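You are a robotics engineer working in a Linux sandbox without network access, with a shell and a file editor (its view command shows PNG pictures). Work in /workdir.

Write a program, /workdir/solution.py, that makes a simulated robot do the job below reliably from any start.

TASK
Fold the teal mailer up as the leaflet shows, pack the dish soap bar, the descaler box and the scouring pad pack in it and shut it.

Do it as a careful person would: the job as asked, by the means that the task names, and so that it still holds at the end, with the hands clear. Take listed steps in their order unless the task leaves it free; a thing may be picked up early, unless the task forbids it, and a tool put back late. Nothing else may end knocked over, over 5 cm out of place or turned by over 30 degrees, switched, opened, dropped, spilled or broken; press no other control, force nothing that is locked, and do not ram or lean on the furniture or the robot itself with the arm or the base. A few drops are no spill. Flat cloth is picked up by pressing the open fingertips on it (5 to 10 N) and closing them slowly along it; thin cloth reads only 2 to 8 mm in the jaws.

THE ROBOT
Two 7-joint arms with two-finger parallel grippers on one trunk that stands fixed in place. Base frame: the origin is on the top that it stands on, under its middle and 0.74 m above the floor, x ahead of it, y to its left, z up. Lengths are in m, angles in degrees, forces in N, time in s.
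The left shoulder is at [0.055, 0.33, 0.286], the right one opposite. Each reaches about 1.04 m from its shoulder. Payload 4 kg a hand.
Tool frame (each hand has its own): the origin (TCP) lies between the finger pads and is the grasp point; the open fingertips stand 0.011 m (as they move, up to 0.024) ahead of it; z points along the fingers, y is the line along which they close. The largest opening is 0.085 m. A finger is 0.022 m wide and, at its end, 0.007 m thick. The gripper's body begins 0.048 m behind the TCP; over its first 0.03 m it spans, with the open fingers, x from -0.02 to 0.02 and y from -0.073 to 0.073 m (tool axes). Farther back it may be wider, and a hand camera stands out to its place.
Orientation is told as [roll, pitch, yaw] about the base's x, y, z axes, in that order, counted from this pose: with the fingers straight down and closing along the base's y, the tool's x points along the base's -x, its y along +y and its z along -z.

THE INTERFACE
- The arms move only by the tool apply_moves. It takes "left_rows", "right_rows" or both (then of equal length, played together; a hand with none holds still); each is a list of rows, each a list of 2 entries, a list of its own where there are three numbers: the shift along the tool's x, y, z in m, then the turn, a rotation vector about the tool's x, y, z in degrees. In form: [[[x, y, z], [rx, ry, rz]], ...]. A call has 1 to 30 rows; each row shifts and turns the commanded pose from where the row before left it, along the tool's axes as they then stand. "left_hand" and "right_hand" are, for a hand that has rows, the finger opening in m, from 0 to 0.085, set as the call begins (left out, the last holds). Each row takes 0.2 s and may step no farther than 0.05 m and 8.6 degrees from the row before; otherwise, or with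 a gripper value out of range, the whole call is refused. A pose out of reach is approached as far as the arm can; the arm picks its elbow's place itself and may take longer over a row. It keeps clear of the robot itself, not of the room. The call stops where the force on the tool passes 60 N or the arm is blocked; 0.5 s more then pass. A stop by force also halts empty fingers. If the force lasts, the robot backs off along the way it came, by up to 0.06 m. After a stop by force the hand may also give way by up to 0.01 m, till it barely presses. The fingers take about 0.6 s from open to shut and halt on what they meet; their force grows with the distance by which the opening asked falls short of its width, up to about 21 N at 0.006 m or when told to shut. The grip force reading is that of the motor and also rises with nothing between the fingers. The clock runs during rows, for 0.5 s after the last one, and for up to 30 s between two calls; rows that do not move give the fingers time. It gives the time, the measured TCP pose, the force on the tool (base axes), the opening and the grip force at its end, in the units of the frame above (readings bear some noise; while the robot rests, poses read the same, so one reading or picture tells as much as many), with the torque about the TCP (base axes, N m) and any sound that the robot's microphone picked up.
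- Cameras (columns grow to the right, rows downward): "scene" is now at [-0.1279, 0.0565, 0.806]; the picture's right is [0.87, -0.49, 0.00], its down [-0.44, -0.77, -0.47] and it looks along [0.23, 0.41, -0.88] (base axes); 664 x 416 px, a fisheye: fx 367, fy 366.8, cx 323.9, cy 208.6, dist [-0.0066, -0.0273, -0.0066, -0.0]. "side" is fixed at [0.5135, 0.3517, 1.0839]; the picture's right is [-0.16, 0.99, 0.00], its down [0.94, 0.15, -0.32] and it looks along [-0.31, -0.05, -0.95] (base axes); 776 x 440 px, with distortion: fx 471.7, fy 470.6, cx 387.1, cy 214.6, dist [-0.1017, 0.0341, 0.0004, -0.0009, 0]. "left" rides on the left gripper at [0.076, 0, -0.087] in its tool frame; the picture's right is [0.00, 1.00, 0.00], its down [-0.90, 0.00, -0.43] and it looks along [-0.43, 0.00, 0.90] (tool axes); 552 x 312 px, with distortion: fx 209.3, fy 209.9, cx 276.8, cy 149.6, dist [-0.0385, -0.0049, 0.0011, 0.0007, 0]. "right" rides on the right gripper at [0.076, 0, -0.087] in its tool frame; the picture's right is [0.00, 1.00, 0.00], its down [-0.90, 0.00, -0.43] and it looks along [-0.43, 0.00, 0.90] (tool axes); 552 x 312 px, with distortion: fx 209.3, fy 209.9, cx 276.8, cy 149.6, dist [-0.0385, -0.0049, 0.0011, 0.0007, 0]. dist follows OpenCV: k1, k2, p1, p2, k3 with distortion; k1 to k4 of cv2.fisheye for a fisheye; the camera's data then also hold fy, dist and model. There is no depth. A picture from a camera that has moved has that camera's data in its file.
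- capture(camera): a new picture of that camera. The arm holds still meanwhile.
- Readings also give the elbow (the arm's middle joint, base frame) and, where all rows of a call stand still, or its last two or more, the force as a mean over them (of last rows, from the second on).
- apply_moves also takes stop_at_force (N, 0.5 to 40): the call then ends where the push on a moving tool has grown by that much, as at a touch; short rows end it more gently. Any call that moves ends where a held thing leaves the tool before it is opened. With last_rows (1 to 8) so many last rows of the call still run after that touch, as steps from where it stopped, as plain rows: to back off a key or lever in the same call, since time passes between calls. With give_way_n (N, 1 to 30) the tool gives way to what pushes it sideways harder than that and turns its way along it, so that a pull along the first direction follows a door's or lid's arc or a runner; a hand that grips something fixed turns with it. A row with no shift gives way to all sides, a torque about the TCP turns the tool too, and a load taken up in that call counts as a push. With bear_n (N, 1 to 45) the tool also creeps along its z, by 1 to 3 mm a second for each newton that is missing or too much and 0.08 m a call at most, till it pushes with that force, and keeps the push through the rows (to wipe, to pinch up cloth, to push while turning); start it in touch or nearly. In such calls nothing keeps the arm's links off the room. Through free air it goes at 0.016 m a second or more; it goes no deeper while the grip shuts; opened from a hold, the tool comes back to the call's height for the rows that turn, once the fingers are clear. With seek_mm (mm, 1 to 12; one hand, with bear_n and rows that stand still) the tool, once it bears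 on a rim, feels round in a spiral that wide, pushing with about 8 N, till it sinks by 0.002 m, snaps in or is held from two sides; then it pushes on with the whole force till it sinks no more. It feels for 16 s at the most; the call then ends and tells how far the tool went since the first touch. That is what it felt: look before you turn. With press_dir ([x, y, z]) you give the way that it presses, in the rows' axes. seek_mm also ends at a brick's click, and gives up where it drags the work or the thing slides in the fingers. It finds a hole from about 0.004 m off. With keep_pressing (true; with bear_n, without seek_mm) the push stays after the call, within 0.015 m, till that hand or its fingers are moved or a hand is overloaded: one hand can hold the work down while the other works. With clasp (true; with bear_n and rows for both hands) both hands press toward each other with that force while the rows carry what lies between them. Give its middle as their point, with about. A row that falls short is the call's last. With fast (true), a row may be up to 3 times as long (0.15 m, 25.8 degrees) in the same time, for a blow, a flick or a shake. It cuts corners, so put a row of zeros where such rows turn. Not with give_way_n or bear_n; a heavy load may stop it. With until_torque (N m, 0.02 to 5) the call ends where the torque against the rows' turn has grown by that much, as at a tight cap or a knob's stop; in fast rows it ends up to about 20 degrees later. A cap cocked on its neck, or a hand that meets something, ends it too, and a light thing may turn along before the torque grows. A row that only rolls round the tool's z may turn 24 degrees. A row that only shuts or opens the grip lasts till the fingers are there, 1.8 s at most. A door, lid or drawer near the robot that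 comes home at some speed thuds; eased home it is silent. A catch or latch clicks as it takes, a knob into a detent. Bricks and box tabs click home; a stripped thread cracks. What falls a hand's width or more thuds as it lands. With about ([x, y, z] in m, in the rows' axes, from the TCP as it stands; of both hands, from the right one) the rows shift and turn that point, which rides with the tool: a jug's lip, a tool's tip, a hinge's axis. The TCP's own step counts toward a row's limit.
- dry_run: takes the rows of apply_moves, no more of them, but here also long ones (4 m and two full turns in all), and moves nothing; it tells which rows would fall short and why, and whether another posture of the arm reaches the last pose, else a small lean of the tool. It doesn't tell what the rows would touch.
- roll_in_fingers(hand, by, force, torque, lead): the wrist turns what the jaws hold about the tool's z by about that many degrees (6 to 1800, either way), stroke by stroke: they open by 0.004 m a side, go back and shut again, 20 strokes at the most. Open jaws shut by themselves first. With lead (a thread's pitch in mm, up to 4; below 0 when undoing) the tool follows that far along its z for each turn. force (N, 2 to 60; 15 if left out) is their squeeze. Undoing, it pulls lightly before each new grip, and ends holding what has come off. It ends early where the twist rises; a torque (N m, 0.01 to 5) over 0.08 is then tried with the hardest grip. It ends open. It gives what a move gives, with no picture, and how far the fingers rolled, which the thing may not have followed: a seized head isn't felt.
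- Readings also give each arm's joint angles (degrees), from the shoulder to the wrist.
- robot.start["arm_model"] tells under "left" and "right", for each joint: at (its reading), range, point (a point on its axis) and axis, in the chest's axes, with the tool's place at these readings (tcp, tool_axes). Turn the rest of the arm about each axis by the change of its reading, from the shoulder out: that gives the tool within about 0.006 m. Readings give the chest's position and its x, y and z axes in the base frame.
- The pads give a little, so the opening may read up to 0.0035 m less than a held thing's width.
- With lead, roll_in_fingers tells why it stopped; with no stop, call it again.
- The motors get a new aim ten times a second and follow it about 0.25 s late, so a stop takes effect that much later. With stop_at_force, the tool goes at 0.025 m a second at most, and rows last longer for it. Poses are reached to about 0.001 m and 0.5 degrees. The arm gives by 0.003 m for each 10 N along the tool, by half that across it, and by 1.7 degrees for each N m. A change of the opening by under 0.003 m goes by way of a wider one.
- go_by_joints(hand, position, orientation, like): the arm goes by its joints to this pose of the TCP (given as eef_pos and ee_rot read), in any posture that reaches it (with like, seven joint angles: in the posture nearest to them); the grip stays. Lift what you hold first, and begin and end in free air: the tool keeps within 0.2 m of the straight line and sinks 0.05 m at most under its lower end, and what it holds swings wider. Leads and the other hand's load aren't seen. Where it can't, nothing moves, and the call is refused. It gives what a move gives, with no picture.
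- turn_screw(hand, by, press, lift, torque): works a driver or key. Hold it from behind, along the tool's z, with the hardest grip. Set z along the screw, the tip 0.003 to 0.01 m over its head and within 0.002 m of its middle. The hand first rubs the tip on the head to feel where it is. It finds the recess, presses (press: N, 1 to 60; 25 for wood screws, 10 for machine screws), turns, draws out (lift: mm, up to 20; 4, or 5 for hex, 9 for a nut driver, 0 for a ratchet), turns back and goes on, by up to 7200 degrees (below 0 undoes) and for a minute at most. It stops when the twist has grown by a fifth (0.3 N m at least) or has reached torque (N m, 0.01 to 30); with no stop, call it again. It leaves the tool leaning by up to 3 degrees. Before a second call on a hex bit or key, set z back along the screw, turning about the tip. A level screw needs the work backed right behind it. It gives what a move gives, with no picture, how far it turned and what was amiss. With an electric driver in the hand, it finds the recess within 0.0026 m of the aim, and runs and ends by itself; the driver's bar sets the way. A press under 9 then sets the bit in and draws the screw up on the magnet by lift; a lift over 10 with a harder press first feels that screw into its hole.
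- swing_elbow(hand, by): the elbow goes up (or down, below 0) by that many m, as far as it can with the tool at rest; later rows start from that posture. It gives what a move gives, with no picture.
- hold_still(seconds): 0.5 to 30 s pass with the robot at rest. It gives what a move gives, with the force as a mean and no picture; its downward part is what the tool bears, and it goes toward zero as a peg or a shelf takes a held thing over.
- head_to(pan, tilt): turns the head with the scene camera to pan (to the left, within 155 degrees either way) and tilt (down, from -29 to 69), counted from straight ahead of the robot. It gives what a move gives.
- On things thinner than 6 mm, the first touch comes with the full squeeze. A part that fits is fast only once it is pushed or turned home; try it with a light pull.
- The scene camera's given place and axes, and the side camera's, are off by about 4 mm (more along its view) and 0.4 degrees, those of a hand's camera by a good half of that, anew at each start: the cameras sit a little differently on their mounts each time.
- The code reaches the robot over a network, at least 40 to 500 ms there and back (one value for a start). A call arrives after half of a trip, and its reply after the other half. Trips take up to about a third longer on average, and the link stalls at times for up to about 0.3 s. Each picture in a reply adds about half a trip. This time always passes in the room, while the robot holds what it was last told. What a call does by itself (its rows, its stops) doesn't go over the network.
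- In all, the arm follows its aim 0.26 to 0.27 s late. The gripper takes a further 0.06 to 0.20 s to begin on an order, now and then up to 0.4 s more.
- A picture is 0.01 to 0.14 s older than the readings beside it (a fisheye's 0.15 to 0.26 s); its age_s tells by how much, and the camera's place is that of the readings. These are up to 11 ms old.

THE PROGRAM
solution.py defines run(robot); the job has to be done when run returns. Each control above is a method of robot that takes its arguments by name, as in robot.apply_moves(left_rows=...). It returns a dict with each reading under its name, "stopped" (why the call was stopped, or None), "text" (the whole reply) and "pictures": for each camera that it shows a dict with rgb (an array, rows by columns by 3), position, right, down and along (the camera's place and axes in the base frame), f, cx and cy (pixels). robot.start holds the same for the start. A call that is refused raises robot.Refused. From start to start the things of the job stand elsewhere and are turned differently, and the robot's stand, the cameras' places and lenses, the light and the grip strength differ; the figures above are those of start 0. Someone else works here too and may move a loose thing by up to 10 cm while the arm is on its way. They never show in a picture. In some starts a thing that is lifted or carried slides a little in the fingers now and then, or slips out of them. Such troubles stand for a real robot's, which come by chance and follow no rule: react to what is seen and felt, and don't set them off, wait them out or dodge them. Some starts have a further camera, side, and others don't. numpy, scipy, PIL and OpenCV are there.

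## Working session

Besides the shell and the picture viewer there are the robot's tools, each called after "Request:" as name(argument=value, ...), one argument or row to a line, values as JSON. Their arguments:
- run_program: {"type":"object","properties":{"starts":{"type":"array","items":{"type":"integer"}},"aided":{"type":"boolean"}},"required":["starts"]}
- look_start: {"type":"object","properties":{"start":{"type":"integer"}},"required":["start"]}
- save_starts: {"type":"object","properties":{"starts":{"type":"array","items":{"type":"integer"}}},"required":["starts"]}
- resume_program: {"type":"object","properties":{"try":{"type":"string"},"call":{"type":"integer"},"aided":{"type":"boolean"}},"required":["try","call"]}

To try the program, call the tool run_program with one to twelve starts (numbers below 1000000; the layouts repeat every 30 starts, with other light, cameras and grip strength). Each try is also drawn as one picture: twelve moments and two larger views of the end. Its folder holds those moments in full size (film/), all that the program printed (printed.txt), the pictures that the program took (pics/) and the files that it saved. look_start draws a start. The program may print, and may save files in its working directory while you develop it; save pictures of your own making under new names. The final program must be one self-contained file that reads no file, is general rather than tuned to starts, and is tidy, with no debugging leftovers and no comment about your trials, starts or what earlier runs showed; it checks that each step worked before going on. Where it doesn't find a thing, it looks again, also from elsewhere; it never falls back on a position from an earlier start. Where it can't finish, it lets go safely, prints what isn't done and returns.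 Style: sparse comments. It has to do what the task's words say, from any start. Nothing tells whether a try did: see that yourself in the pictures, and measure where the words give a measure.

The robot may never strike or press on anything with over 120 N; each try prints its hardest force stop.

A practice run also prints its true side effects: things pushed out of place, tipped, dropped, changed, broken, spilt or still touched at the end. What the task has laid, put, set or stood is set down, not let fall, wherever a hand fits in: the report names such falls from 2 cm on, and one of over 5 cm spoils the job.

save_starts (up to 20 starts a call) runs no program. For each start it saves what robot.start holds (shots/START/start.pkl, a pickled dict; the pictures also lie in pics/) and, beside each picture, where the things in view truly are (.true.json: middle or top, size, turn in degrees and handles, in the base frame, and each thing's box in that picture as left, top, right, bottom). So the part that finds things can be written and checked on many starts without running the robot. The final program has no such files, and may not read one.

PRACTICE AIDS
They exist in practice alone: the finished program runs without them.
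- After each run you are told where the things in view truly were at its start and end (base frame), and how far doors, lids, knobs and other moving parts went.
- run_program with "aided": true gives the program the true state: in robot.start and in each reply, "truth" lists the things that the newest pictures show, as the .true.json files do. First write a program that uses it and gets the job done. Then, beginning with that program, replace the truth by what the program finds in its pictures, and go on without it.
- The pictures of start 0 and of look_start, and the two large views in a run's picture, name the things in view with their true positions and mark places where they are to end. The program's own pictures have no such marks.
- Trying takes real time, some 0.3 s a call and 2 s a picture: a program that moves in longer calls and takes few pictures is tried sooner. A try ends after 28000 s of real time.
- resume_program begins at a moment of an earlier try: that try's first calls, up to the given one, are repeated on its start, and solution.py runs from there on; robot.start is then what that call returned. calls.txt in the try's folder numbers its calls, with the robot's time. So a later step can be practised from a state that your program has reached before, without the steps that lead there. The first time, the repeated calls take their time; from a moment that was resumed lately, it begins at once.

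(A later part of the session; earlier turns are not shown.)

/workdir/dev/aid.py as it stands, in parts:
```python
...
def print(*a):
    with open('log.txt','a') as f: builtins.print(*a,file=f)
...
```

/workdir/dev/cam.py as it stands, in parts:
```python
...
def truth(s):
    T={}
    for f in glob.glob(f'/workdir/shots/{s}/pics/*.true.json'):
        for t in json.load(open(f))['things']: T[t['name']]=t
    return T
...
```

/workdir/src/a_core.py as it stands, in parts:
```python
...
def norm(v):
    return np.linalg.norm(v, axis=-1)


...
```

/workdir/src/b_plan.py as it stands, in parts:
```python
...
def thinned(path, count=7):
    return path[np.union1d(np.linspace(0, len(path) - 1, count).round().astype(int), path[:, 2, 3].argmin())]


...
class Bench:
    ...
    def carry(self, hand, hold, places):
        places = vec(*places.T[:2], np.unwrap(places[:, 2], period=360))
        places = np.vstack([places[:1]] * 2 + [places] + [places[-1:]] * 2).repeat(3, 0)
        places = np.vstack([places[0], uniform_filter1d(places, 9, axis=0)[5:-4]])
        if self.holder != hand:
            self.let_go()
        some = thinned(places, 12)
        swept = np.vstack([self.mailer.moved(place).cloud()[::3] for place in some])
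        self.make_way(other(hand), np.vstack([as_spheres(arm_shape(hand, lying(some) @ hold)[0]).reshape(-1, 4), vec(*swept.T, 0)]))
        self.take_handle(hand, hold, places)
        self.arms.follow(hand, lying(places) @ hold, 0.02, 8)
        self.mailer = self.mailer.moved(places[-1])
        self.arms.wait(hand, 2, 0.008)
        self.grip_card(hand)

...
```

```bash
cd /workdir && cat src/c_steps.py
```

```text
# ---------------------------------------------------------------- the steps, as poses in the mailer's frame

def panel(name, folds):
    return Mailer(ORIGIN, folds).frames()[name]


def pushing(out, aside, turn, w, z, lean, high=0):
    """Shut fingers that lean towards the heading out and push the other way with their narrow side, so high above the tip."""
    way = vec(cos(out), sin(out))
    return hand_at((*(w * way + aside), z), lean * way, out + turn, (-0.011 * cos(turn), 0, TIP - high / 1000))


def scoop(edge):
    return [(edge + 20, 30, 35, 16), (edge + 20, -8, 35, 16), (edge - 2, -9, 35, 16)]


def wall_path(sv, u, turn):
    """Pushes the front or back wall far past square, and lets it come back. The front one is first scooped up."""
    def arc(fold):
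        return 52.5 + 57 * cos(fold) + 1.5 * sin(fold), 1.5 + 57 * sin(fold) - 1.5 * cos(fold), np.interp(fold, [50, 100, 140], leans)

    leans = (20, 0, 0) if sv < 0 else (55, 35, 0)
    rise = [arc(a) for a in range(50, 95, 10)]
    if sv < 0:
        rise = scoop(125) + [(52.5 + 70.5 * cos(a), 72 * sin(a), 35 - a / 3, 16) for a in range(0, 95, 10)]
    return [np.array([pushing(90 * sv, (u, 0), turn, *stop) for stop in stops])
            for stops in (rise + [arc(a) for a in range(100, 141, 8)], map(arc, (125, 110, 90, 70, 55)))]


def swung(u, camera, fold, r):
    return hand_at((u, 52.5 + r * cos(fold), 1.5 + r * sin(fold)), (0, np.interp(fold, [60, 90, 150], [30, 0, -24])), camera)


def back_path(u, camera):
    """Scoops the overhanging tuck up, lifts it and swings it over the front."""
    under = hand_at([(u, v, z) for v, z in ((305, 8), (305, -20), (286, -20), (278, 0), (268, 45), (262, 60))],
                    (0, 35), camera, (0, -0.03 * cos(camera), 0.019))
    return (under, np.array([swung(u, camera, a, 199) for a in range(25, 91, 13)]),
            np.array([swung(u, camera, a, 205) for a in (90, 110, 125, 138)]))


def ear_path(s, sv, wall, give, camera):
    """Pushes an ear in, far past square so that it springs back to square, and withdraws."""
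    def pose(fold, r=37, z=28, out=0):
        tilt, aside = np.interp(fold, [0, 40, 90, 150], [wall, 89, 89, give]), sv * np.interp(fold, [0, 60, 90, 140], [12, 0, 0, -8])
        normal = vec(s * sin(fold), sv * cos(fold), 0)
        point = vec(s * (90 + out + r * cos(fold)), sv * (52.5 + z * cos(tilt) / sin(tilt) - r * sin(fold)), z)
        return poke(point + 1.5 * normal, normal, (58 * s * cos(aside), 58 * sin(aside)), camera)

    return (np.array([pose(-32, 42, out=45), pose(-32, 42)] + [pose(a) for a in np.linspace(-15, 160, 15)]),
            np.array([pose(110), pose(75), pose(75, out=70)]))


def side_path(s, v, turn):
    """Scoops a side up by its overhanging end, stands the outer wall up, rolls the inner one in and withdraws."""
    def pull(w, z, lean):
        return hand_at((s * w, -10, z), (s * lean, -14), 90 - 90 * s + turn, (0.011 * cos(turn), 0, TIP))

    rise = scoop(243) + [(w, z, 35, 16) for w, z in ((240, 19), (236, 38), (229, 56), (220, 73), (206, 91), (190, 105))]
    stand = [(w, z, 30) for w, z in ((160, 100), (135, 86), (112, 91), (93.4, 93.5))]
    stand = [pushing(90 - 90 * s, (0, v if stop in rise else -15), turn, *stop) for stop in rise + stand]
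    roll = [pull(*p) for p in ((104, 110, 15), (80, 114, 8), (62, 100, 0), (48, 80, 0), (54, 58, 0), (65, 38, -4),
                               (76, 30, -7), (79, 28, -8))]
    return tuple(map(np.array, (stand, roll, [roll[5], roll[4], pull(52, 80, 0), pull(60, 115, 0)])))


def upright_path(s, camera):
    return np.array([poke((s * 62, v, 55), vec(0, 1, 0), (s * 12, 40), camera) for v in (92, 53)])


def lock_path(s):
    """Straddles the half rolled side with open fingers and goes down over it."""
    return np.array([hand_at((s * w, -4, z), (s * lean, lean / 4 - 12), 270, (0, -s * 0.025, 0.021))
                     for w, z, lean in ((175, 56, 38), (140, 56, 38), (97, 56, 30), (97, 50, 10), (115, 36, 0), (115, 14, 0))])


def tuck_grip(lid, tuck, u, slant, camera, back=86):
    place = frame((u / 1000, 0.247, 0), rot([0, 0, -slant]))
    return panel("tuck", {"back": back, "lid": lid, "tuck": tuck}) @ place @ hand_at(ORIGIN, (0, 90), camera)


def open_path(lid, tuck, *grip):
    """Takes the upright lid over backwards by its tuck, which creases that, and lets both come to rest."""
    return (np.array([tuck_grip(*folds, *grip) for folds in np.linspace((lid, tuck), (-105, 132), 20)]),
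            np.array([tuck_grip(*folds, *grip) for folds in np.linspace((-105, 132), (-58, 72), 7)]))


def wing_path(s, lid, camera):
    def pose(fold, r=46):
        normal = vec(s * sin(fold), 0, -cos(fold))
        return poke(vec(s * (82 + r * cos(fold)), 185, r * sin(fold)) + 1.5 * normal, normal, (s * 50, 20), camera)

    sheet = panel("lid", {"back": 86, "lid": lid})
    return (sheet @ np.array([pose(-20, 90), pose(-40, 62)] + [pose(a) for a in np.linspace(-20, 166, 16)]),
            sheet @ np.array([pose(130), pose(100), pose(75, 50), pose(65, 90)]))


def shut_path(lid, tuck, camera, width=0.06):
    """Open fingers ride on the lid's front corner, one on the tuck and one on the lid, and lead the tuck in."""
    def on(name, v, lid, tuck):
        return 1000 * apply(panel(name, {"back": 87, "lid": lid, "tuck": tuck}), [[0.03, v / 1000, -0.0015]])[0]

    def finger(rear):
        return (0, (1 if rear else -1) * -cos(camera) * (width / 2 + 0.001), 0.019)

    path = []
    for lid, tuck, off in ((lid - 15, tuck, 25), (lid - 15, tuck, 0), (lid, tuck, 0), (-35, 85, 0), (-15, 95, 0), (5, 104, 0), (20, 109, 0),
                           (35, 112, 0), (45, 112, 0), (55, 112, 0), (63, 110, 0)):
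        front = on("tuck", 269, lid, tuck)
        rear = on("lid", 227 + 42 * cos(tuck) - np.sqrt((1000 * width) ** 2 - (42 * sin(tuck)) ** 2), lid, tuck)
        lean = min(40, -heading((rear - front)[1:]))
        path.append(hand_at(front + off * vec(0, 1, 1), (0, lean), camera, finger(False)))
    return np.array(path + [hand_at(on("lid", 168, 70, 0), (0, -8), camera, finger(True))])


def press_path(camera):
    return np.array([poke(1000 * apply(sheet, [[0, 0.185, -0.0015]])[0], -sheet[:3, 2], (0, 0), camera)
                     for sheet in (panel("lid", {"back": 87, "lid": lid}) for lid in range(45, 96, 5))])


def grasp(lean, tilt=0):
    """Across a flat block, leaning along it and tilted across it."""
    return hand_at((-0.4 * lean, 0, 3 + 11 * abs(sin(lean)) + 0.45 * abs(tilt)), (lean, tilt), 0, (0, 0, 0.022))


UPRIGHT_GRASPS = np.array([grasp(lean) for lean in (0, 12, -12, 24, -24)])
ALL_GRASPS = np.array([grasp(lean, tilt) for tilt in (0, 11, -11) for lean in (0, 12, -12, 24, -24, 36, -36, 48, -48)])
HOVER = frame([0, 0, -0.08])


def side_folds(s, *angles):
    return {(name, s): angle for name, angle in zip(("side", "top", "inner"), angles)}


class Job(Bench):
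    def push_wall(self, hand, push, withdraw, sv):
        self.reach(hand, push)
        self.trace(hand, push, 0.01)
        self.arms.wait(hand, 20, bear_n=14, press_dir=(vec(0, -sv * sin(35), -cos(35)) @ push[-1, :3, :3]).tolist())
        self.note("over", "scene")
        self.trace(hand, withdraw)

    def raise_front(self):
        paths = [wall_path(-1, u, turn) for u in (35, -35) for turn in (0, 180)]
        holds = pressing([(u, 38, 3) for u in (-65, 65)], [{"front": a} for a in range(10, 150, 15)])
        hand, (pick,), hold = self.set_up([[np.vstack(path) for path in paths]], holds, drags=8)
        self.hold_down(other(hand), hold)
        self.push_wall(hand, *paths[pick], -1)

    def raise_back(self):
        arms, folds = self.arms, self.mailer.folds
        grips = [(u, camera) for u in (0, -45, 45) for camera in (0, 180)]
        pushes = [wall_path(1, u, 0) for u in (0, -45, 45)]
        holds = pressing([(-158, 0, 3), (158, 0, 3)], [{"front": 86, "back": a, "lid": 10} for a in range(10, 150, 8)])
        hand, picks, hold = self.set_up(
            [[np.vstack(back_path(*grip)) for grip in grips], [np.vstack(path) for path in pushes]], holds,
            lambda places: self.beyond(apply(lying(places), [(-0.055, 0.262, 0), (0.055, 0.262, 0)])).min(-1) > 0)
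        (u, camera), (under, lift, over) = grips[picks[0]], back_path(*grips[picks[0]])
        self.hold_down(other(hand), hold)
        if folds["back"] < 58:
            if folds["back"] + folds["lid"] < 20:
                self.reach(hand, np.vstack([under, lift, over]), 0.06)
                if not self.trace(hand, under[1:3], 0.004, stop_at_force=6):
                    raise Trouble("no way under the tuck")
                self.trace(hand, under[3:], 0.01)
                self.grip_card(hand)
            else:
                lift = lift[-1:]
                self.pinch(hand, np.vstack([[tuck_grip(folds["lid"], folds["tuck"], u, 0, camera, folds["back"])], over]))
            self.trace(hand, lift, 0.03, 5)
            arms.wait(hand)
            arms.feel(hand, 0.02 * UP)
            r = self.mailer.local(arms.aim[hand][:3, 3] - TIP * UP)[2] - 1
            self.trace(hand, [swung(u, camera, a, r) for a in np.linspace(95, 138, 9)], 0.015)
            arms.wait(hand, 8)
            self.note("pulled r=%.0f" % r, "scene")
            self.trace(hand, [swung(u, camera, a, r - 2) for a in range(130, 89, -5)], 0.02)
            arms.wait(hand, 3, 0.04)
            arms.back_off(hand, 0.062)
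            self.mailer = self.mailer.bent({"back": 74, "lid": 12, "tuck": -12})
        self.push_wall(hand, *pushes[picks[1]], 1)

    def set_up_side(self, s, first):
        stages = [[ear_path(s, 1, self.mailer.folds["back"], 82, camera) for camera in (270, 90)], [ear_path(s, -1, 90, 90, 270)],
                  [side_path(s, v, turn) for v in (-15, -33, 33) for turn in (0, 180)],
                  [[upright_path(s, camera)] for camera in (90, 90 - 90 * s)], [[lock_path(s)]]][first:]
        hand, picks, _ = self.set_up([[np.vstack(path) for path in stage] for stage in stages], HANDLES)
        return hand, [stage[i] for stage, i in zip(stages, picks)]

    def fold_ears(self, s):
        hand, paths = self.set_up_side(s, 0)
        for name, (push, withdraw) in zip(("back ear", "front ear"), paths):
            if self.mailer.folds[name, s] < 60:
                self.reach(hand, push)
                self.trace(hand, push, 0.015, 8)
                self.arms.wait(hand, 8)
                self.trace(hand, withdraw, 0.02)
                self.mailer = self.mailer.bent({(name, s): 90})

    def roll_side(self, s):
        hand, ((stand, roll, withdraw), *_) = self.set_up_side(s, 2)
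        self.reach(hand, np.vstack([stand, roll]))
        self.trace(hand, stand[:9], 0.01)
        self.note("lifted", "scene")
        self.trace(hand, stand[9:], 0.01)
        self.arms.wait(hand, 5)
        self.note("stood", "scene")
        self.trace(hand, roll, 0.01, 4)
        self.arms.wait(hand, 8)
        self.note("rolled", hand)
        self.trace(hand, withdraw)

    def lock_side(self, s):
        arms = self.arms
        hand, ((upright,), (lock,)) = self.set_up_side(s, 3)
        self.reach(hand, upright)
        self.trace(hand, upright, 0.005)
        arms.wait(hand)
        self.trace(hand, upright[:1])
        self.reach(hand, lock, 0.05)
        self.trace(hand, lock[1:-1], 0.01, 4)
        arms.wait(hand, 4, 0.018)
        self.trace(hand, lock[-1:], 0.005)
        for push, grip in ((6, None), (6, 0.008), (18, None), (32, None)):
            arms.wait(hand, 10, grip, bear_n=push)
            self.note("g%.1f z%.1f" % (arms.opening(hand) * 1000, arms.pose(hand)[2, 3] * 1000 - 24), *["scene"][:grip is not None])
            if "click" in arms.reading["text"] or push > 6 and arms.opening(hand) > 0.0105:
                break
        arms.wait(hand, 3, 0.025)
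        arms.ease(hand)
        arms.back_off(hand, 0.08)

    def open_lid(self):
        arms, folds = self.arms, self.mailer.folds
        paths = [open_path(folds["lid"], folds["tuck"], u, slant, camera)
                 for u, slant in ((-45, -20), (0, 0), (45, 20)) for camera in (0, 180)]
        hand, (pick,), _ = self.set_up([[np.vstack(path) for path in paths]], HANDLES,
                                       lambda places: self.room_at(places, {"lid": -100, "tuck": 100}) > 0.005)
        over, back = paths[pick]
        self.pinch(hand, np.vstack([over, back]))
        self.trace(hand, over)
        arms.wait(hand, 10)
        self.trace(hand, back)
        arms.wait(hand, 3, 0.05)
        arms.back_off(hand, 0.062)

    def ways_to_take(self, hand, name, holds):
        """The poses in which a hand can take a thing, and the grasp that each is."""
        holds = np.repeat(holds, 2, 0)
        poses = lying(self.things[name].place + vec(0, 0, np.resize([0, 180], len(holds)))) @ holds
        fits = self.room_to_grasp(hand, poses, name) > 0
        return poses[fits], holds[fits]

    def room_to_grasp(self, hand, poses, name):
        points = self.obstacles(name)
        centres, room = arm_shape(hand, np.stack([poses @ HOVER, poses], -3))
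        tips = clearance_to_points(apply(poses, [(0, 0.033, 0.01), (0, -0.033, 0.01)]), points)
        return np.min([room.min(-1), clearance_to_points(centres, points, 4).min(-1), tips], 0)

    def take(self, hand, name, path):
        """Picks a thing up and carries it along a path."""
        arms, expected = self.arms, self.things[name]
        self.come(hand, np.array([path[0] @ HOVER, *path]))
        arms.approach(hand, path[0] @ HOVER, 0.066)
        moved = self.see_thing(hand, name).place - expected.place
        moved[2] = wrap(2 * moved[2]) / 2
        if norm(moved * [1, 1, 0.001]) > 0.02:
            raise Trouble(f"the {name} is not where it was")
        pose = lying(expected.place + moved) @ np.linalg.inv(lying(expected.place)) @ path[0]
        arms.follow(hand, [pose @ frame([0, 0, -0.03])], 0.02)
        arms.follow(hand, [pose], 0.005, stop_at_force=5)
        if arms.aim[hand][2, 3] > pose[2, 3] + 0.005:
            raise Trouble(f"the fingers met something above the {name}")
        arms.wait(hand, 4, 0)
        if abs(arms.opening(hand) - expected.size[1]) > 0.008:
            raise Trouble(f"the fingers did not get hold of the {name}")
        arms.shift(hand, 0.012 * UP)
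        arms.follow(hand, path[1:-1], 0.03, 8)

    def set_down(self, hand, name, pose):
        arms = self.arms
        arms.follow(hand, [frame(-0.004 * UP) @ pose], 0.002, stop_at_force=3)
        if not arms.holds(hand):
            raise Trouble(f"the {name} slipped out of the fingers")
        arms.wait(hand, 3, arms.opening(hand) + 0.013)
        arms.back_off(hand, 0.1)

    def move_aside(self, name):
        """Lays a thing where it is out of the mailer's way and easy to take."""
        self.let_go()
        thing = self.things[name]
        spots = vec(*np.meshgrid(np.arange(0, 0.7, 0.03), np.arange(-0.2, 0.7, 0.03), range(0, 360, 30))).reshape(-1, 3)
        taken = np.vstack([self.mailer.cloud(above=-1), self.clutter(name)])
        spots = spots[(self.on_table(spots) > 0.07) & (cKDTree(taken[:, :2]).query(spots[:, :2])[0] > 0.08)]
        easy = [self.room_to_grasp(hand, lying(spots) @ grasp(0), name) for hand in HANDS]
        spots = spots[np.max(easy, 0) > 0.02]
        spots = spots[np.argsort(0.2 * norm((spots - thing.place)[:, :2]) - np.minimum(norm((spots - self.mailer.place)[:, :2]), 0.6))]
        for choice in (UPRIGHT_GRASPS, ALL_GRASPS[:9], ALL_GRASPS):
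            for hand in HANDS:
                for start, hold in zip(*self.ways_to_take(hand, name, choice)):
                    fits = spots[self.room_to_grasp(hand, lying(spots) @ hold, name) > 0.005][:60:5]
                    i, path = self.haul_path(hand, [start] * len(fits), lying(fits) @ hold, name)
                    if path is not None:
                        self.take(hand, name, path)
                        self.set_down(hand, name, path[-1])
                        self.things[name] = Thing(fits[i], thing.size)
                        return
        raise Trouble(f"no way to take the {name}")

    def pack(self, name):
        arms, thing = self.arms, self.things[name]
        spot = frame([0, 0, 0.003 + sum(good.size[2] for good in self.packed.values())], rot([0, 0, -90]))
        ways = {hand: self.ways_to_take(hand, name, UPRIGHT_GRASPS) for hand in HANDS}
        for hand in sorted(HANDS, key=lambda h: ways[h][0][:, 2, 2].min(initial=0)):
            starts, holds = ways[hand]
            if len(holds):
                self.set_up([[frame([0.1 * UP, 0 * UP]) @ end for end in spot @ holds]], hands=[hand])
                i, path = self.haul_path(hand, starts, self.mailer.frame @ spot @ holds, name)
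                if path is not None:
                    break
        else:
            return self.move_aside(name)
        self.let_go()
        self.take(hand, name, path)
        self.see()
        end = spot @ frame([-self.see_held(hand, name, holds[i]), 0, 0]) @ holds[i]
        for v in (0, -0.003, 0.003, -0.006, 0.006):
            self.trace(hand, [frame([0, v, 0.085 - spot[2, 3]]) @ end] * 2)
            self.trace(hand, [frame([0, v, 0.004]) @ end], 0.004, stop_at_force=3)
            if arms.aim[hand][2, 3] < end[2, 3] + 0.015:
                break
        else:
            arms.follow(hand, path[-2:0:-1], 0.03, 8)
            raise Trouble(f"the {name} does not go into the mailer")
        arms.shift(hand, self.mailer.axes @ [0, 0.005, 0.001], 0.002)
        self.set_down(hand, name, self.mailer.frame @ frame([0, v + 0.005, 0]) @ end)
        self.packed[name] = self.things.pop(name)

    def fold_wing(self, s):
        lid, tuck = self.mailer.folds["lid"], self.mailer.folds["tuck"]
        paths = [wing_path(s, lid, camera) for camera in (0, 180)]
        holds = np.array([tuck_grip(lid, tuck, -s * 35, -s * slant, camera) for slant in (0, 15, 28) for camera in (0, 180)])
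        hand, (pick,), hold = self.set_up([[np.vstack(path) for path in paths]], holds)
        push, withdraw = paths[pick]
        self.let_go()
        self.pinch(other(hand), [hold])
        self.holder, self.hold = other(hand), hold
        self.reach(hand, push)
        self.trace(hand, push, 0.012, 8)
        self.arms.wait(hand, 10)
        self.trace(hand, withdraw, 0.02)

    def lead_tuck(self):
        paths = [shut_path(self.mailer.folds["lid"], self.mailer.folds["tuck"], camera) for camera in (0, 180)]
        hand, (pick,), _ = self.set_up([paths])
        self.let_go()
        self.reach(hand, paths[pick], 0.06)
        self.trace(hand, paths[pick], 0.008, 3)
        self.arms.wait(hand, 12)
        self.note("led", hand)
        self.arms.shift(hand, 0.06 * UP, 0.005)

    def press_lid(self):
        paths = [press_path(camera) for camera in range(0, 360, 90)]
        hand, (pick,), _ = self.set_up([paths], hands=sorted(HANDS, key=self.worker.__ne__))
        self.let_go()
        self.reach(hand, paths[pick])
        self.trace(hand, paths[pick], 0.004, stop_at_force=12)
        self.arms.wait(hand, 12, bear_n=12)
        self.note("pressed %.4f" % (self.arms.pose(hand)[2, 3] - TIP), hand)
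        self.arms.ease(hand)
        self.arms.shift(hand, 0.05 * UP)

    def make_room(self):
        cloud = cKDTree(self.mailer.cloud(above=-1))
        self.move_aside(min(self.things.keys() & GOODS, key=lambda name: cloud.query(self.things[name].cloud())[0].min()))

    def do(self, what, act, done, *outcomes):
        """Acts and looks, till the step is done. The outcomes are the folds that may result, the wanted one first."""
        self.doing, self.failed = what, []
        for _ in range(5):
            try:
                try:
                    act()
                    self.mailer = self.mailer.bent(outcomes[0] if outcomes else {})
                except NoRoom:
                    self.make_room()
                    continue
            except Trouble as trouble:
                print(f"{what}: {trouble}")
                self.release(self.worker)
                self.let_go()
            self.survey(outcomes)
            if done(self.mailer.folds):
                return
            self.failed.append(self.mailer)
        raise Trouble("it failed again and again")

    def work(self):
        self.do("raising the front wall", self.raise_front, lambda folds: folds["front"] > 72,
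                {"front": 84}, {"front": 45}, {"front": 0})
        self.do("raising the back wall", self.raise_back, lambda folds: folds["back"] > 72,
                *({"back": back, "lid": back / 5, "tuck": -back / 5} for back in (84, 45, 0)))
        for s in (1, -1):
            ears = ("back ear", s), ("front ear", s)
            flat, rolled, locked = side_folds(s, 0, 0, 0), side_folds(s, 50, 35, 70), side_folds(s, 90, 80, 100)
            self.do("folding the ears in", lambda: self.fold_ears(s), lambda folds: min(map(folds.get, ears)) > 60,
                    *(dict(zip(ears, angles)) for angles in ((90, 90), (90, 0), (0, 90), (0, 0))))
            self.do("rolling a side", lambda: self.roll_side(s), lambda folds: folds["side", s] > 30,
                    rolled, side_folds(s, 0, 0, 45), flat)
            self.do("locking a side", lambda: self.lock_side(s), lambda folds: folds["side", s] > 78, locked, rolled)
        self.do("creasing the tuck", self.open_lid, lambda folds: folds["lid"] < -35 and folds["tuck"] > 50,
                {"lid": -55, "tuck": 71}, {"lid": -20, "tuck": 30}, {"lid": 14, "tuck": -16})
        for name in GOODS:
            self.do(f"packing the {name}", lambda: self.pack(name), lambda folds: name in self.packed)
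        for s in (1, -1):
            self.do("folding a wing in", lambda: self.fold_wing(s), lambda folds: folds["wing", s] > 75,
                    {("wing", s): 92}, {("wing", s): 45}, {("wing", s): 0})
        shut, led, ajar = {"lid": 92, "tuck": 87}, {"lid": 60, "tuck": 108}, {"lid": 10, "tuck": 72}
        self.do("leading the tuck in", self.lead_tuck, lambda folds: folds["lid"] > 45, led, ajar, {"lid": -55, "tuck": 71})
        self.do("shutting the lid", self.press_lid, lambda folds: folds["lid"] > 85, shut, led, ajar)
```

```bash
cd /workdir && cat dev/aid.py && cat dev/e30.py && cat dev/fake.py && cat dev/mk dev/lg && cat dev/rd.py dev/pics.py dev/film.py dev/cam.py
```

```text
import builtins, time, pickle
np.set_printoptions(suppress=True,legacy='1.25')
def print(*a):
    with open('log.txt','a') as f: builtins.print(*a,file=f)
NAMES={'front wall':'front','back wall':'back','lid':'lid','tuck flap':'tuck'}
for s_,w_ in((1,'right'),(-1,'left')):
    for a_,b_ in(('front ear',)*2,('back ear',)*2,('lid wing','wing'),('outer wall','side'),('wall top','top'),('inner wall','inner')): NAMES[w_+' '+a_]=(b_,s_)
short=lambda n:n[:2] if isinstance(n,str) else ''.join(w[0] for w in n[0].split())+'+-'[n[1]<0]
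class Spy:
    def __init__(s,r):
        s._r=r;s.start=r.start;s.Refused=r.Refused;s.T={};s.fresh=set();s.note(r.start);s.n=0;pickle.dump({a:b for a,b in r.start.items() if a!='pictures'},open('start.pkl','wb'))
    def note(s,o):
        t=o.get('truth') or [];t=t['things'] if isinstance(t,dict) else t
        s.fresh={x['name'] for x in t};s.T.update({x['name']:x for x in t})
    def __getattr__(s,k):
        def f(**kw):
            try:o=getattr(s._r,k)(**kw)
            except s.Refused as e:
                print('   REFUSED',k,str(e)[:100],np.round(kw.get('like',[])));raise
            s.note(o);s.n+=1
            if k!='capture':pickle.dump({a:b for a,b in o.items() if a not in('pictures','truth')},open('readings.pkl','ab'))
            for l in o['text'].split('\n'):
                if k!='capture' and not l.startswith(('left_','right_','time_s','chest','head','stops so far','left joints','right joints')) and 'as at a touch' not in l and not('stop_at_force' in kw and l.startswith('stopped')):print('   >>',l[:150])
            return o
        return f
    def mailer(s):
        m=s.T['teal mailer'];return Mailer([*m['centre'][:2],m['yaw']],{n:s.T['teal mailer '+k]['now'] for k,n in NAMES.items() if 'teal mailer '+k in s.T})
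def show(A,tag,*cams):
    r=A.robot;fresh=set(r.fresh)
    for c in cams: r.capture(camera=c);fresh|=r.fresh
    if 'teal mailer' not in r.T: return print(tag,A.reading['time_s'])
    pickle.dump(r.T,open('truth.pkl','ab'));m=r.mailer();t=r.T['teal mailer'];f=lambda h:','.join(f'{x:.1f}' for x in m.axes.T@A.force(h))
    now={short(n):round(m.folds[n]) for k,n in NAMES.items() if 'teal mailer '+k in r.T}
    ch=' '.join(f'{k}={v}' for k,v in now.items() if abs(v-show.old.get(k,0))>1)
    show.old.update({k:v for k,v in now.items() if abs(v-show.old.get(k,0))>1})
    print(tag,f"#{r.n} t{A.reading['time_s']:.0f} L{f('left')} R{f('right')} M{m.place[0]*1e3:.0f},{m.place[1]*1e3:.0f},{m.place[2]:.0f}"+(f" tilt{t['tilt']}" if t['tilt'] else ''),ch)
    return m
show.old={}
def joints(A,h): print(h,np.round(A.joints(h)),np.round(posture(h,A.pose(h)[None])[0]))
def room(h,path): print('room',h,np.round(arm_shape(h,np.array(path))[1],3))
def guard(f):
    def run(robot):
        try:f(Aided(Spy(robot)))
        except Exception as e:
            import traceback;print(repr(e),[(x.name,x.lineno) for x in traceback.extract_tb(e.__traceback__)][1:])
    return run
GOODS_NAMES=('dish soap bar','descaler box','scouring pad pack','union nut')
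def record(s,tag,cams,**more):
    A=s.arms;P={}
    for c in cams:
        o=s.robot.capture(camera=c)
        if 'pictures' in o:p=dict(o['pictures'][c]);p['rgb']=cv2.imencode('.png',p['rgb'])[1];P[c]=p
    pickle.dump(dict(tag=tag,doing=s.doing,pics=P,reading={a:b for a,b in A.reading.items() if a not in('pictures','truth')},place=s.mailer and s.mailer.place,folds=s.mailer and s.mailer.folds,truth=s.robot.T,packed=list(s.packed),holder=s.holder,**more),open('looks.pkl','ab'))
class Aided(Job):
    doing='start'
    def note(s,tag,*cams):
        fake(s.arms,s.mailer);return show(s.arms,tag,*cams)
    def see(s,outcomes=()):
        fake(s.arms,s.mailer);cams=['scene']
        for h in HANDS:
            p=apply(np.linalg.inv(s.arms.pose(h)),s.mailer.cloud(above=-1))-[.076,0,-.087]
            if np.mean((np.abs(p[:,1])<1.2*p[:,2])&(p[:,0]<.18*p[:,2])&(p[:,0]>-p[:,2]))>.3:cams.append(h)
        record(s,'see',cams,outcomes=outcomes)
        m=show(s.arms,'  see');s.mailer=s.mailer.moved(m.place).bent({k:m.folds[k] for o in outcomes for k in o})
    def see_thing(s,hand,name):
        record(s,'thing',[hand],name=name)
        if not s.fake:s.know()
        return s.things[name]
    def see_held(s,hand,name,hold):
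        record(s,'held',[hand],name=name,hold=hold)
        if s.fake:return 0
        d=apply(hold@np.linalg.inv(s.arms.pose(hand)),[s.robot.T[name]['centre']])[0];print('held',np.round(d*1e3));return d[0]
    def survey(s,outcomes):
        s.stand_back(s.worker);s.see(outcomes)
        if not s.fake:s.know()
    def know(s):
        for k in GOODS_NAMES:
            if k in s.robot.T and k not in s.packed:t=s.robot.T[k];s.things[k]=Thing([*t['centre'][:2],t.get('yaw',0)],t['size'])
    def begin(s):
        A=s.arms;s.fake=type(s.robot._r).__name__=='Fake'
        s.robot.head_to(pan=0,tilt=69);record(s,'first',['scene'])
        for h in sorted(HANDS,key=lambda h:abs(A.pose(h)[1,3])):
            A.travel(h,[hand_at((420,280 if h=='left' else -300,330),(0,0),0)],np.zeros((0,3)))
        record(s,'home',['scene',*HANDS]);s.mailer=s.robot.mailer();s.know()
        n=s.things['union nut'].place[:2];diag=min(abs(n[0]-x) for x in(.31,.36,.41))>.002;d=unit([1,-1 if diag else 0]);t=np.array([-d[1],d[0]])
        s.table=np.array([[*d,-n@d-0.075],[*t,-n@t-0.375],[*-t,n@t-0.825],[*-d,n@d-0.41]])
        W=[[*(n+d*a+t*.385),z] for a in np.arange(-.6,.5,.03) for z in np.arange(0,.8,.03)]+[[*(n+d*a-t*.83),0] for a in np.arange(-.6,.15,.02)]
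        W+=[[*(n-d*(.415+.3*z)+t*a),z] for a in np.arange(-.83,.38,.02) for z in np.arange(0,.4,.04)]
        s.walls=np.array(W)
    def do(s,what,*a):
        print('==',what);Job.do(s,what,*a)
    def drag(s,place):
        p=s.mailer.place;Job.drag(s,place)
        if s.fake:s.mailer=s.mailer.moved(p+(place-p)*min(.95,.075/norm(place-p)))
        print('drag',np.round(place,3),np.round(s.mailer.place,3))
    def move_aside(s,name):
        Job.move_aside(s,name);print('aside',name,np.round(s.things[name].place,2))
    def set_up(s,*a,**k):
        t=time.time();r=Job.set_up(s,*a,**k);h,way,hold=r;T=s.mailer.frame
        print('set_up',h,np.round(s.mailer.place,3),way,min(round(s.arm_along(h,T@p[i])[1].min(),3) for p,i in zip(a[0],way)),None if hold is None else (np.round(hold[:3,3]*1e3),np.round(-hold[:2,2],2),round(heading(hold[:,0]))),round(time.time()-t,1),'s');return r
    def carry(s,h,hold,places):
        print('carry',h,len(places),np.round(places[-1],3));Job.carry(s,h,hold,places)
def fake(A,m):
    if type(A.robot._r).__name__=='Fake':
        A.robot._r.r['truth']=[dict(name='teal mailer',centre=[*m.place[:2],0],yaw=m.place[2],tilt=0)]+[dict(name='teal mailer '+k,now=m.folds[n]) for k,n in NAMES.items()]
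def seed(A,folds):
    for k,n in NAMES.items():
        if n in folds: A.robot.T.setdefault('teal mailer '+k,dict(name='teal mailer '+k,now=folds[n]))
@guard
def run(J):
    J.begin()
    if J.room_at(J.mailer.place)<-0.006 and min(cKDTree(J.mailer.cloud(above=-1)).query(J.things[n].cloud())[0].min() for n in GOODS)<0.006: J.make_room()
    J.work();print('DONE',J.arms.reading['time_s'])
# kinematic stand-in: python3 dev/fake.py RUN [end]   (state at that run's beginning, or end)
import traceback,sys,os,glob,pickle,time
g={};exec(compile(open('/workdir/solution.py').read(),'solution.py','exec'),g);globals().update({k:v for k,v in g.items() if k not in('print','run')})
def many(f):
    o=[];f=open(f,'rb')
    while f.peek(1):o.append(pickle.load(f))
    return o
def ik(h,T,q):
    for _ in range(4):
        P=forward(h,q+np.vstack([np.zeros(7),np.eye(7)*.01]))[0]
        E=np.array([np.r_[(T-p)[:3,3],0.3*Rotation.from_matrix(T[:3,:3]@p[:3,:3].T).as_rotvec()] for p in P]);J=(E[0]-E[1:]).T/.01
        q=np.clip(q+J.T@np.linalg.solve(J@J.T+1e-8*np.eye(6),E[0]),[-175,-126,-175,2,-175,-117,-175],[175,126,175,145,175,117,175])
    return q
class Fake:
    class Refused(Exception):pass
    def __init__(s,r,truth):
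        s.r=dict(r,stopped=None,text='time_s',truth=[dict(v,name=k) for k,v in truth.items()]);s.start=dict(s.r)
    def put(s,h,T,q):
        q=ik(h,T,np.array(q,float)*SENSE[h]);F=forward(h,q)[0]
        s.r.update({h+'_eef_pos':F[:3,3],h+'_ee_rot':Rotation.from_matrix(F[:3,:3]@DOWNWARD).as_euler('xyz',degrees=True),h+'_joint angles':q*SENSE[h],h+'_elbow':forward(h,q)[1]})
    def apply_moves(s,**k):
        st=[f.name for f in traceback.extract_stack()];touch='feel' in st
        for h in HANDS:
            T=frame(s.r[h+'_eef_pos'],Rotation.from_euler('xyz',s.r[h+'_ee_rot'],degrees=True).as_matrix()@DOWNWARD)
            for a,b in k.get(h+'_rows',[])[:8 if touch else 99]:
                assert norm(a)<=.05 and norm(b)<=8.6,(a,b)
                T=T@frame(a,rot(b));s.put(h,T,s.r[h+'_joint angles'])
            if h+'_hand' in k:s.r[h+'_gripper_width']=max(k[h+'_hand'],.003 if 'grip_card' in st else .046 if 'take' in st and 'come' not in st else 0)
            if h+'_rows' in k:s.r[h+'_wrist_force']=[0,0,k.get('bear_n',0)]
        return dict(s.r,stopped='as much as was asked' if touch else None)
    def go_by_joints(s,hand,position,orientation,like):
        s.put(hand,frame(position,Rotation.from_euler('xyz',orientation,degrees=True).as_matrix()@DOWNWARD),like);return dict(s.r)
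    def __getattr__(s,k): return lambda **kw:dict(s.r)
if __name__=='__main__':
    D='/tmp/fk%d'%os.getpid();os.makedirs(D);os.chdir(D);t=time.time()
    if sys.argv[1]=='s':
        sys.path.insert(0,'/workdir/dev');import cam
        for n in eval(sys.argv[2]):
            os.system('rm -f *');T=cam.truth((n+30)%60) if n%30<10 else {};T.update(cam.truth(n));T.setdefault('union nut',dict(centre=[.31,.42 if n==0 else .32,.01],size=[.028,.028,.025]));r=cam.start(n);r['n']=n;r.pop('pictures')
            g['run'](Fake(r,T));print(n,end=' ',flush=True);os.system("grep -v ' #[0-9]* t' log.txt | cut -c1-200"+(' | '+sys.argv[3] if len(sys.argv)>3 else ''))
    else:
        d=glob.glob('/workdir/runs/%03d_*'%int(sys.argv[1]))[0];end=len(sys.argv)>2;os.system('rm -f *')
        g['run'](Fake(many(d+'/readings.pkl')[-1] if end else many(d+'/start.pkl')[0],many(d+'/truth.pkl')[-end]))
        os.system("grep -v ' #[0-9]* t' log.txt | cut -c1-200")
    print(round(time.time()-t,1),'s')
#!/bin/bash
cd /workdir; cat src/*.py dev/aid.py dev/$1.py > solution.py
#!/bin/bash
# dev/lg START [from,to] : compact log of the newest run of that start
d=$(ls -d /workdir/runs/*_start$1 | sort -V | tail -1)
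sed -E 's/ L[-0-9.,]+ R[-0-9.,]+ M/ M/;s/array//g;s/ +/ /g' <(grep -v '^  see' $d/log.txt >/dev/null; awk '/^  see/{sub(/ L[-0-9.,]+ R[-0-9.,]+/,""); if(NF<=4)next} /^set_up/{k=$2 $3 $4; sub(/ [0-9.]+ s$/,""); gsub(/, 0\.[0-9]+\)/,")"); if(k==o)next;o=k} {sub(/ L/," l");print}' $d/log.txt) | cut -c1-170 | sed -n "${2:-1,60}p"
# dev/rd.py START l|r a b : fingertip in the mailer frame (as of the nearest earlier look) for calls a..b of the newest run of that start
import sys;sys.path.insert(0,'/workdir/dev');a=sys.argv[1:];sys.argv=['x']
from fake import *
d=sorted(glob.glob('/workdir/runs/*_start'+a[0]))[-1]
h={'l':'left','r':'right'}[a[1]];R=many(d+'/readings.pkl');L=many(d+'/looks.pkl')
for r in R:
    if not float(a[2])<=r['time_s']<=float(a[3]):continue
    t=[l for l in L if l['reading']['time_s']<=r['time_s']][-1]['truth']['teal mailer'];M=Mailer([*t['centre'][:2],t['yaw']])
    Q=Rotation.from_euler('xyz',r[h+'_ee_rot'],degrees=True).as_matrix()@DOWNWARD
    print(round(r['time_s']),*np.round(M.local(r[h+'_eef_pos']+Q[:,2]*TIP),1),'| g',round(r[h+'_gripper_width']*1000,1),'F',*np.round(r[h+'_wrist_force']@M.axes,1),(r['stopped'] or '')[11:18])
import sys,os; sys.path.insert(0,'/workdir/dev')
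from cam import *
# usage: pics.py run cols scale [names or slice]
runs=sorted(glob.glob('/workdir/runs/*'),key=lambda d:int(os.path.basename(d).split('_')[0]))
r=sys.argv[1];d=runs[int(r)] if r.startswith('-') else [x for x in runs if int(os.path.basename(x).split('_')[0])==int(r)][0]
fs=[f for f in sorted(glob.glob(d+'/pics/*.png')) if not os.path.basename(f).startswith('000')]
print(d,' '.join(f'{i}:'+os.path.basename(f)[:-4] for i,f in enumerate(fs)) if len(sys.argv)<5 else len(fs))
if len(sys.argv)>4:
    sel=[]
    for a in sys.argv[4:]:
        sel+= eval(f'fs[{a}]') if ':' in a else [f for f in fs if a in os.path.basename(f)] if a.isalpha() else [fs[int(a)]]
else: sel=fs
ims=[]
for f in sel:
    im=cv2.imread(f)[...,::-1];k=float(sys.argv[3])*552/im.shape[1]
    im=cv2.resize(im,None,fx=k,fy=k,interpolation=cv2.INTER_CUBIC if k>1 else cv2.INTER_AREA)
    im=(255*(im/255.)**0.7).astype(np.uint8)
    cv2.putText(im,f'{fs.index(f)}:'+os.path.basename(f)[:-4],(3,14),0,0.5,(255,255,0),1);ims.append(im)
save('a.png',grid(ims,int(sys.argv[2])))
import sys,glob,cv2
d=sorted(glob.glob('/workdir/runs/*'))[int(sys.argv[1])] if int(sys.argv[1])<0 else glob.glob('/workdir/runs/%03d_*'%int(sys.argv[1]))[0]
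cv2.imwrite('/workdir/v/a.png',cv2.imread(d+'/film.png')[:600])
import numpy as np, cv2, json, pickle, glob
def project(p, P):
    P=np.asarray(P,float)-np.asarray(p['position'])
    x=P@np.asarray(p['right']);y=P@np.asarray(p['down']);z=P@np.asarray(p['along'])
    d=p.get('dist',[0]*5)
    if p.get('model')=='fisheye':
        r=np.hypot(x,y)+1e-12; th=np.arctan2(r,z); t2=th*th
        td=th*(1+d[0]*t2+d[1]*t2**2+d[2]*t2**3+d[3]*t2**4)
        a=x/r*td;b=y/r*td; ok=th<1.35
    else:
        zz=np.maximum(z,1e-6);a=x/zz;b=y/zz;r2=a*a+b*b; ok=(z>0.01)&(r2<4)
        k=1+d[0]*r2+d[1]*r2**2+d[4]*r2**3
        a,b=a*k+2*d[2]*a*b+d[3]*(r2+2*a*a), b*k+d[2]*(r2+2*b*b)+2*d[3]*a*b
    u=p['f']*a+p['cx'];v=p.get('fy',p['f'])*b+p['cy']
    return np.stack([np.where(ok,u,-1e4),np.where(ok,v,-1e4)],-1)
def ortho(p,x0,x1,y0,y1,res,z=0,org=(0,0),yaw=0):
    xs=np.arange(x0,x1,res);ys=np.arange(y0,y1,res)
    X,Y=np.meshgrid(xs,ys,indexing='ij')
    c,s=np.cos(np.radians(yaw)),np.sin(np.radians(yaw))
    uv=project(p,np.stack([org[0]+c*X-s*Y,org[1]+s*X+c*Y,np.full_like(X,z)],-1)).astype(np.float32)
    return cv2.remap(np.ascontiguousarray(p['rgb']),uv[...,0],uv[...,1],cv2.INTER_CUBIC)
def load(path):
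    p=json.load(open(path.replace('.png','.json')));p['rgb']=cv2.imread(path)[...,::-1].copy();return p
def start(s): return pickle.load(open(f'/workdir/shots/{s}/start.pkl','rb'))
def truth(s):
    T={}
    for f in glob.glob(f'/workdir/shots/{s}/pics/*.true.json'):
        for t in json.load(open(f))['things']: T[t['name']]=t
    return T
def save(n,im): cv2.imwrite('/workdir/v/'+n,np.ascontiguousarray(im[...,::-1]) if im.ndim==3 else im)
def grid(ims,n):
    h=max(i.shape[0] for i in ims);w=max(i.shape[1] for i in ims)
    ims=[np.pad(i,((0,h-i.shape[0]),(0,w-i.shape[1]),(0,0))) for i in ims]
    while len(ims)%n: ims.append(np.zeros_like(ims[0]))
    return np.vstack([np.hstack(ims[i:i+n]) for i in range(0,len(ims),n)])
```

```bash
cd /workdir && python3 - <<'E'
p='src/b_plan.py';s=open(p).read()
s=s.replace("some = thinned(places, 12)","some = places[np.linspace(0, len(places) - 1, 12).astype(int)]")
open(p,'w').write(s)
E
dev/mk e30; (python3 dev/fake.py s '(3,4)' "grep -v '^carry' | cut -c1-130" > /tmp/f1.txt 2>&1 &  python3 dev/fake.py s '(9,14)' "grep -v '^carry'| cut -c1-130" > /tmp/f2.txt 2>&1; wait); cat /tmp/f1.txt /tmp/f2.txt
```

```text
3 == raising the front wall
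drag [  0.394  -0.399 102.   ] [  0.391  -0.399 102.   ]
set_up right [  0.391  -0.399 102.   ] [3] 0.01 (array([79., 38., 22.]), array([ 0.59, -0.  ]), 90) 2.7 s
set_up right [  0.391  -0.399 102.   ] [3] 0.01 (array([79., 38., 22.]), array([ 0.59, -0.  ]), 90) 6.6 s
== raising the back wall
set_up right [  0.367  -0.399 -42.   ] [0, 0] 0.018 (array([-168.,   10.,   22.]), array([-0.42,  0.42]), -174) 3.8 s
== folding the ears in
set_up right [  0.317  -0.124 -42.   ] [0, 0, 4, 1, 0] 0.004 (array([-56., -52.,  59.]), array([-0.47, -0.  ]), 180) 4.7 s
== rolling a side
set_up right [  0.317  -0.124 -42.   ] [4, 1, 0] 0.004 (array([-56., -52.,  59.]), array([-0.47, -0.  ]), 180) 4.1 s
== locking a side
set_up right [  0.317  -0.124 -42.   ] [1, 0] 0.024 (array([-56., -52.,  59.]), array([-0.47, -0.  ]), 180) 3.1 s
== folding the ears in
folding the ears in: the left arm fell short of its aim
folding the ears in: the left arm fell short of its aim
folding the ears in: the left arm fell short of its aim
folding the ears in: the left arm fell short of its aim
folding the ears in: the left arm fell short of its aim
Trouble('it failed again and again') [('run', 1298), ('work', 1169), ('do', 1276), ('do', 1159)]
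4 == raising the front wall
aside scouring pad pack [  0.33   0.19 300.  ]
aside scouring pad pack [  0.33   0.19 300.  ]
aside scouring pad pack [  0.33   0.19 300.  ]
aside scouring pad pack [  0.33   0.19 300.  ]
aside scouring pad pack [  0.33   0.19 300.  ]
Trouble('it failed again and again') [('run', 1298), ('work', 1162), ('do', 1276), ('do', 1159)]
81.0 s
9 == raising the front wall
drag [ 0.371 -0.064 16.   ] [ 0.217 -0.115 16.   ]
drag [ 0.367 -0.065 16.   ] [ 0.288 -0.092 16.   ]
drag [ 0.363 -0.067 16.   ] [ 0.359 -0.068 16.   ]
set_up right [ 0.359 -0.068 16.   ] [1] 0.016 (array([-70.,  43.,  26.]), array([-0.22,  0.22]), 89) 2.7 s
set_up right [ 0.359 -0.068 16.   ] [1] 0.016 (array([-70.,  43.,  26.]), array([-0.22,  0.22]), 89) 5.6 s
set_up right [ 0.359 -0.068 16.   ] [1] 0.016 (array([-70.,  43.,  26.]), array([-0.22,  0.22]), 89) 8.4 s
set_up right [ 0.359 -0.068 16.   ] [1] 0.016 (array([-70.,  43.,  26.]), array([-0.22,  0.22]), 89) 12.2 s
== raising the back wall
set_up right [  0.234  -0.118 -92.   ] [1, 0] 0.018 (array([-168.,   10.,   22.]), array([-0.42,  0.42]), -174) 3.1 s
== folding the ears in
set_up right [  0.284  -0.043 -32.   ] [0, 0, 0, 1, 0] 0.003 (array([-56., -52.,  59.]), array([-0.47, -0.  ]), 180) 4.9 s
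== rolling a side
set_up right [  0.284  -0.043 -32.   ] [0, 1, 0] 0.004 (array([-56., -52.,  59.]), array([-0.47, -0.  ]), 180) 3.3 s
== locking a side
set_up right [  0.309  -0.118 -44.   ] [1, 0] 0.026 (array([-56., -52.,  59.]), array([-0.47, -0.  ]), 180) 3.2 s
== folding the ears in
aside scouring pad pack [0.45 0.46 0.  ]
aside dish soap bar [  0.54   0.34 270.  ]
aside dish soap bar [  0.54   0.34 330.  ]
aside dish soap bar [ 0.54  0.34 90.  ]
aside dish soap bar [ 0.54  0.34 90.  ]
Trouble('it failed again and again') [('run', 1298), ('work', 1169), ('do', 1276), ('do', 1159)]
14 == raising the front wall
drag [ 0.25  -0.108 79.   ] [ 0.223 -0.115 79.   ]
set_up right [ 0.223 -0.115 79.   ] [3] 0.007 (array([70., 43., 26.]), array([0.22, 0.22]), -1) 2.7 s
set_up right [ 0.223 -0.115 79.   ] [3] 0.007 (array([70., 43., 26.]), array([0.22, 0.22]), -1) 6.1 s
== raising the back wall
set_up right [  0.223  -0.09  199.   ] [1, 1] 0.018 (array([-172.,    0.,   22.]), array([-0.59,  0.  ]), 180) 3.1 s
== folding the ears in
aside descaler box [  0.6    0.28 300.  ]
aside descaler box [  0.6    0.28 210.  ]
aside descaler box [  0.6    0.28 210.  ]
aside descaler box [  0.6    0.28 210.  ]
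aside descaler box [  0.6    0.28 210.  ]
Trouble('it failed again and again') [('run', 1298), ('work', 1169), ('do', 1276), ('do', 1159)]
98.7 s
```

```bash
cd /workdir && cat dev/lay.py; python3 - <<'E'
import sys;sys.path.insert(0,'dev');import cam,numpy as np
for n in range(30):
    T=cam.truth((n+30)%60) if n%30<10 else {};T.update(cam.truth(n));T.setdefault('union nut',dict(centre=[.31,.42 if n==0 else .32,.01]))
    m=T['teal mailer'];nut=np.array(T['union nut']['centre'][:2]);diag=min(abs(nut[0]-x) for x in(.31,.36,.41))>.002;d=np.array([1,-1 if diag else 0]);d=d/np.linalg.norm(d)
    rel=(m['yaw']-90-(-45 if diag else 0)+180)%360-180
    print(n,np.round(m['centre'][:2],3),round(m['yaw']),'front vs edge',round(rel),'dist',round(nut@d+.075-np.array(m['centre'][:2])@d,3),'D' if diag else '',round(nut@d+.075,3))
E
```

```text
import sys;sys.path.insert(0,'/workdir/dev')
from cam import *
H=[(0,-125),(90,-125),(90,-122),(113,-121),(136.6,-107),(136.6,-56),(93,-55),(166,-53.5),(173,-49),(245,-46.5),(245,46.5),(173,49),(166,53.5),(93,55),(136.6,56),(136.6,107),(113,121),(90,122),(82,128),(120,143),(144,172),(144,198),(120,218),(82,225),(80,292),(0,292)]
OUT=np.array(H+[(-u,v) for u,v in H[::-1]])/1000
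def R2(a): a=np.radians(a);return np.array([[np.cos(a),-np.sin(a)],[np.sin(a),np.cos(a)]])
K=215
px=lambda P:np.int32(np.round(np.stack([(np.asarray(P)[...,1]+0.68)*K,(np.asarray(P)[...,0]+0.22)*K],-1)))
DIAG=(4,8,9,10,14,16)
def draw(s,poses=()):
    T=truth(s);im=np.full((205,300,3),255,np.uint8);im[0]=im[:,0]=0
    n=np.array(T['union nut']['centre'][:2]) if 'union nut' in T else None
    if n is not None:
        d=np.array([1,-1])/2**.5 if s in DIAG else np.array([1,0.]);e=n+0.075*d;t=np.array([-d[1],d[0]])
        cv2.line(im,px(e-2*t),px(e+0.33*t),(150,100,0));cv2.line(im,px(e+0.33*t+d),px(e+0.33*t-d),(255,0,0));cv2.circle(im,px(n),3,(0,0,0),-1)
    m=T['teal mailer'];cv2.fillPoly(im,[px(OUT@R2(m['yaw']).T+m['centre'][:2])],(120,200,200))
    for p in poses: cv2.polylines(im,[px(OUT@R2(p[2]).T+p[:2])],True,(255,0,255))
    for c in((0,0),(.06,.33),(.06,-.33)):cv2.circle(im,px(c),int(.048*K),(90,90,90),1)
    for k,c in(('dish soap bar',(220,160,0)),('descaler box',(0,0,255)),('scouring pad pack',(0,140,0))):
        if k in T:
            t=T[k];cv2.fillPoly(im,[px(np.array([[1,1],[1,-1],[-1,-1],[-1,1]])*t['size'][:2]/2@R2(t['yaw']).T+t['centre'][:2])],c)
    cv2.putText(im,str(s),(3,14),0,0.5,(0,0,0));return im
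if __name__=='__main__': save('a.png',grid([draw(s) for s in range(30)],5))
0 [0.239 0.064] 125 front vs edge 35 dist 0.146  0.385
1 [ 0.279 -0.274] 102 front vs edge 12 dist 0.156  0.435
2 [ 0.234 -0.207] 118 front vs edge 28 dist 0.201  0.435
3 [ 0.344 -0.399] 102 front vs edge 12 dist 0.141  0.485
4 [ 0.09  -0.136] 31 front vs edge -14 dist 0.175 D 0.335
5 [ 0.253 -0.268] 106 front vs edge 16 dist 0.182  0.435
6 [ 0.231 -0.287] 65 front vs edge -25 dist 0.154  0.385
7 [ 0.272 -0.311] 67 front vs edge -23 dist 0.163  0.435
8 [ 0.044 -0.149] 61 front vs edge 16 dist 0.199 D 0.335
9 [ 0.146 -0.139] 16 front vs edge -29 dist 0.183 D 0.385
10 [ 0.127 -0.152] 17 front vs edge -28 dist 0.187 D 0.385
11 [ 0.269 -0.382] 48 front vs edge -42 dist 0.166  0.435
12 [ 0.243 -0.378] 89 front vs edge -1 dist 0.192  0.435
13 [ 0.289 -0.324] 123 front vs edge 33 dist 0.146  0.435
14 [ 0.15  -0.133] 79 front vs edge 34 dist 0.134 D 0.335
15 [ 0.228 -0.289] 69 front vs edge -21 dist 0.157  0.385
16 [ 0.106 -0.12 ] 50 front vs edge 5 dist 0.175 D 0.335
17 [ 0.307 -0.368] 79 front vs edge -11 dist 0.128  0.435
18 [ 0.283 -0.284] 101 front vs edge 11 dist 0.152  0.435
19 [ 0.218 -0.295] 102 front vs edge 12 dist 0.167  0.385
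20 [ 0.253 -0.019] 93 front vs edge 3 dist 0.132  0.385
21 [ 0.26  -0.245] 99 front vs edge 9 dist 0.175  0.435
22 [ 0.251 -0.236] 54 front vs edge -36 dist 0.184  0.435
23 [ 0.255 -0.343] 57 front vs edge -33 dist 0.13  0.385
24 [ 0.206 -0.15 ] 108 front vs edge 18 dist 0.179  0.385
25 [ 0.202 -0.039] 139 front vs edge 49 dist 0.183  0.385
26 [ 0.258 -0.312] 117 front vs edge 27 dist 0.127  0.385
27 [ 0.263 -0.261] 113 front vs edge 23 dist 0.172  0.435
28 [ 0.214 -0.317] 66 front vs edge -24 dist 0.171  0.385
29 [ 0.244 -0.182] 80 front vs edge -10 dist 0.141  0.385
```

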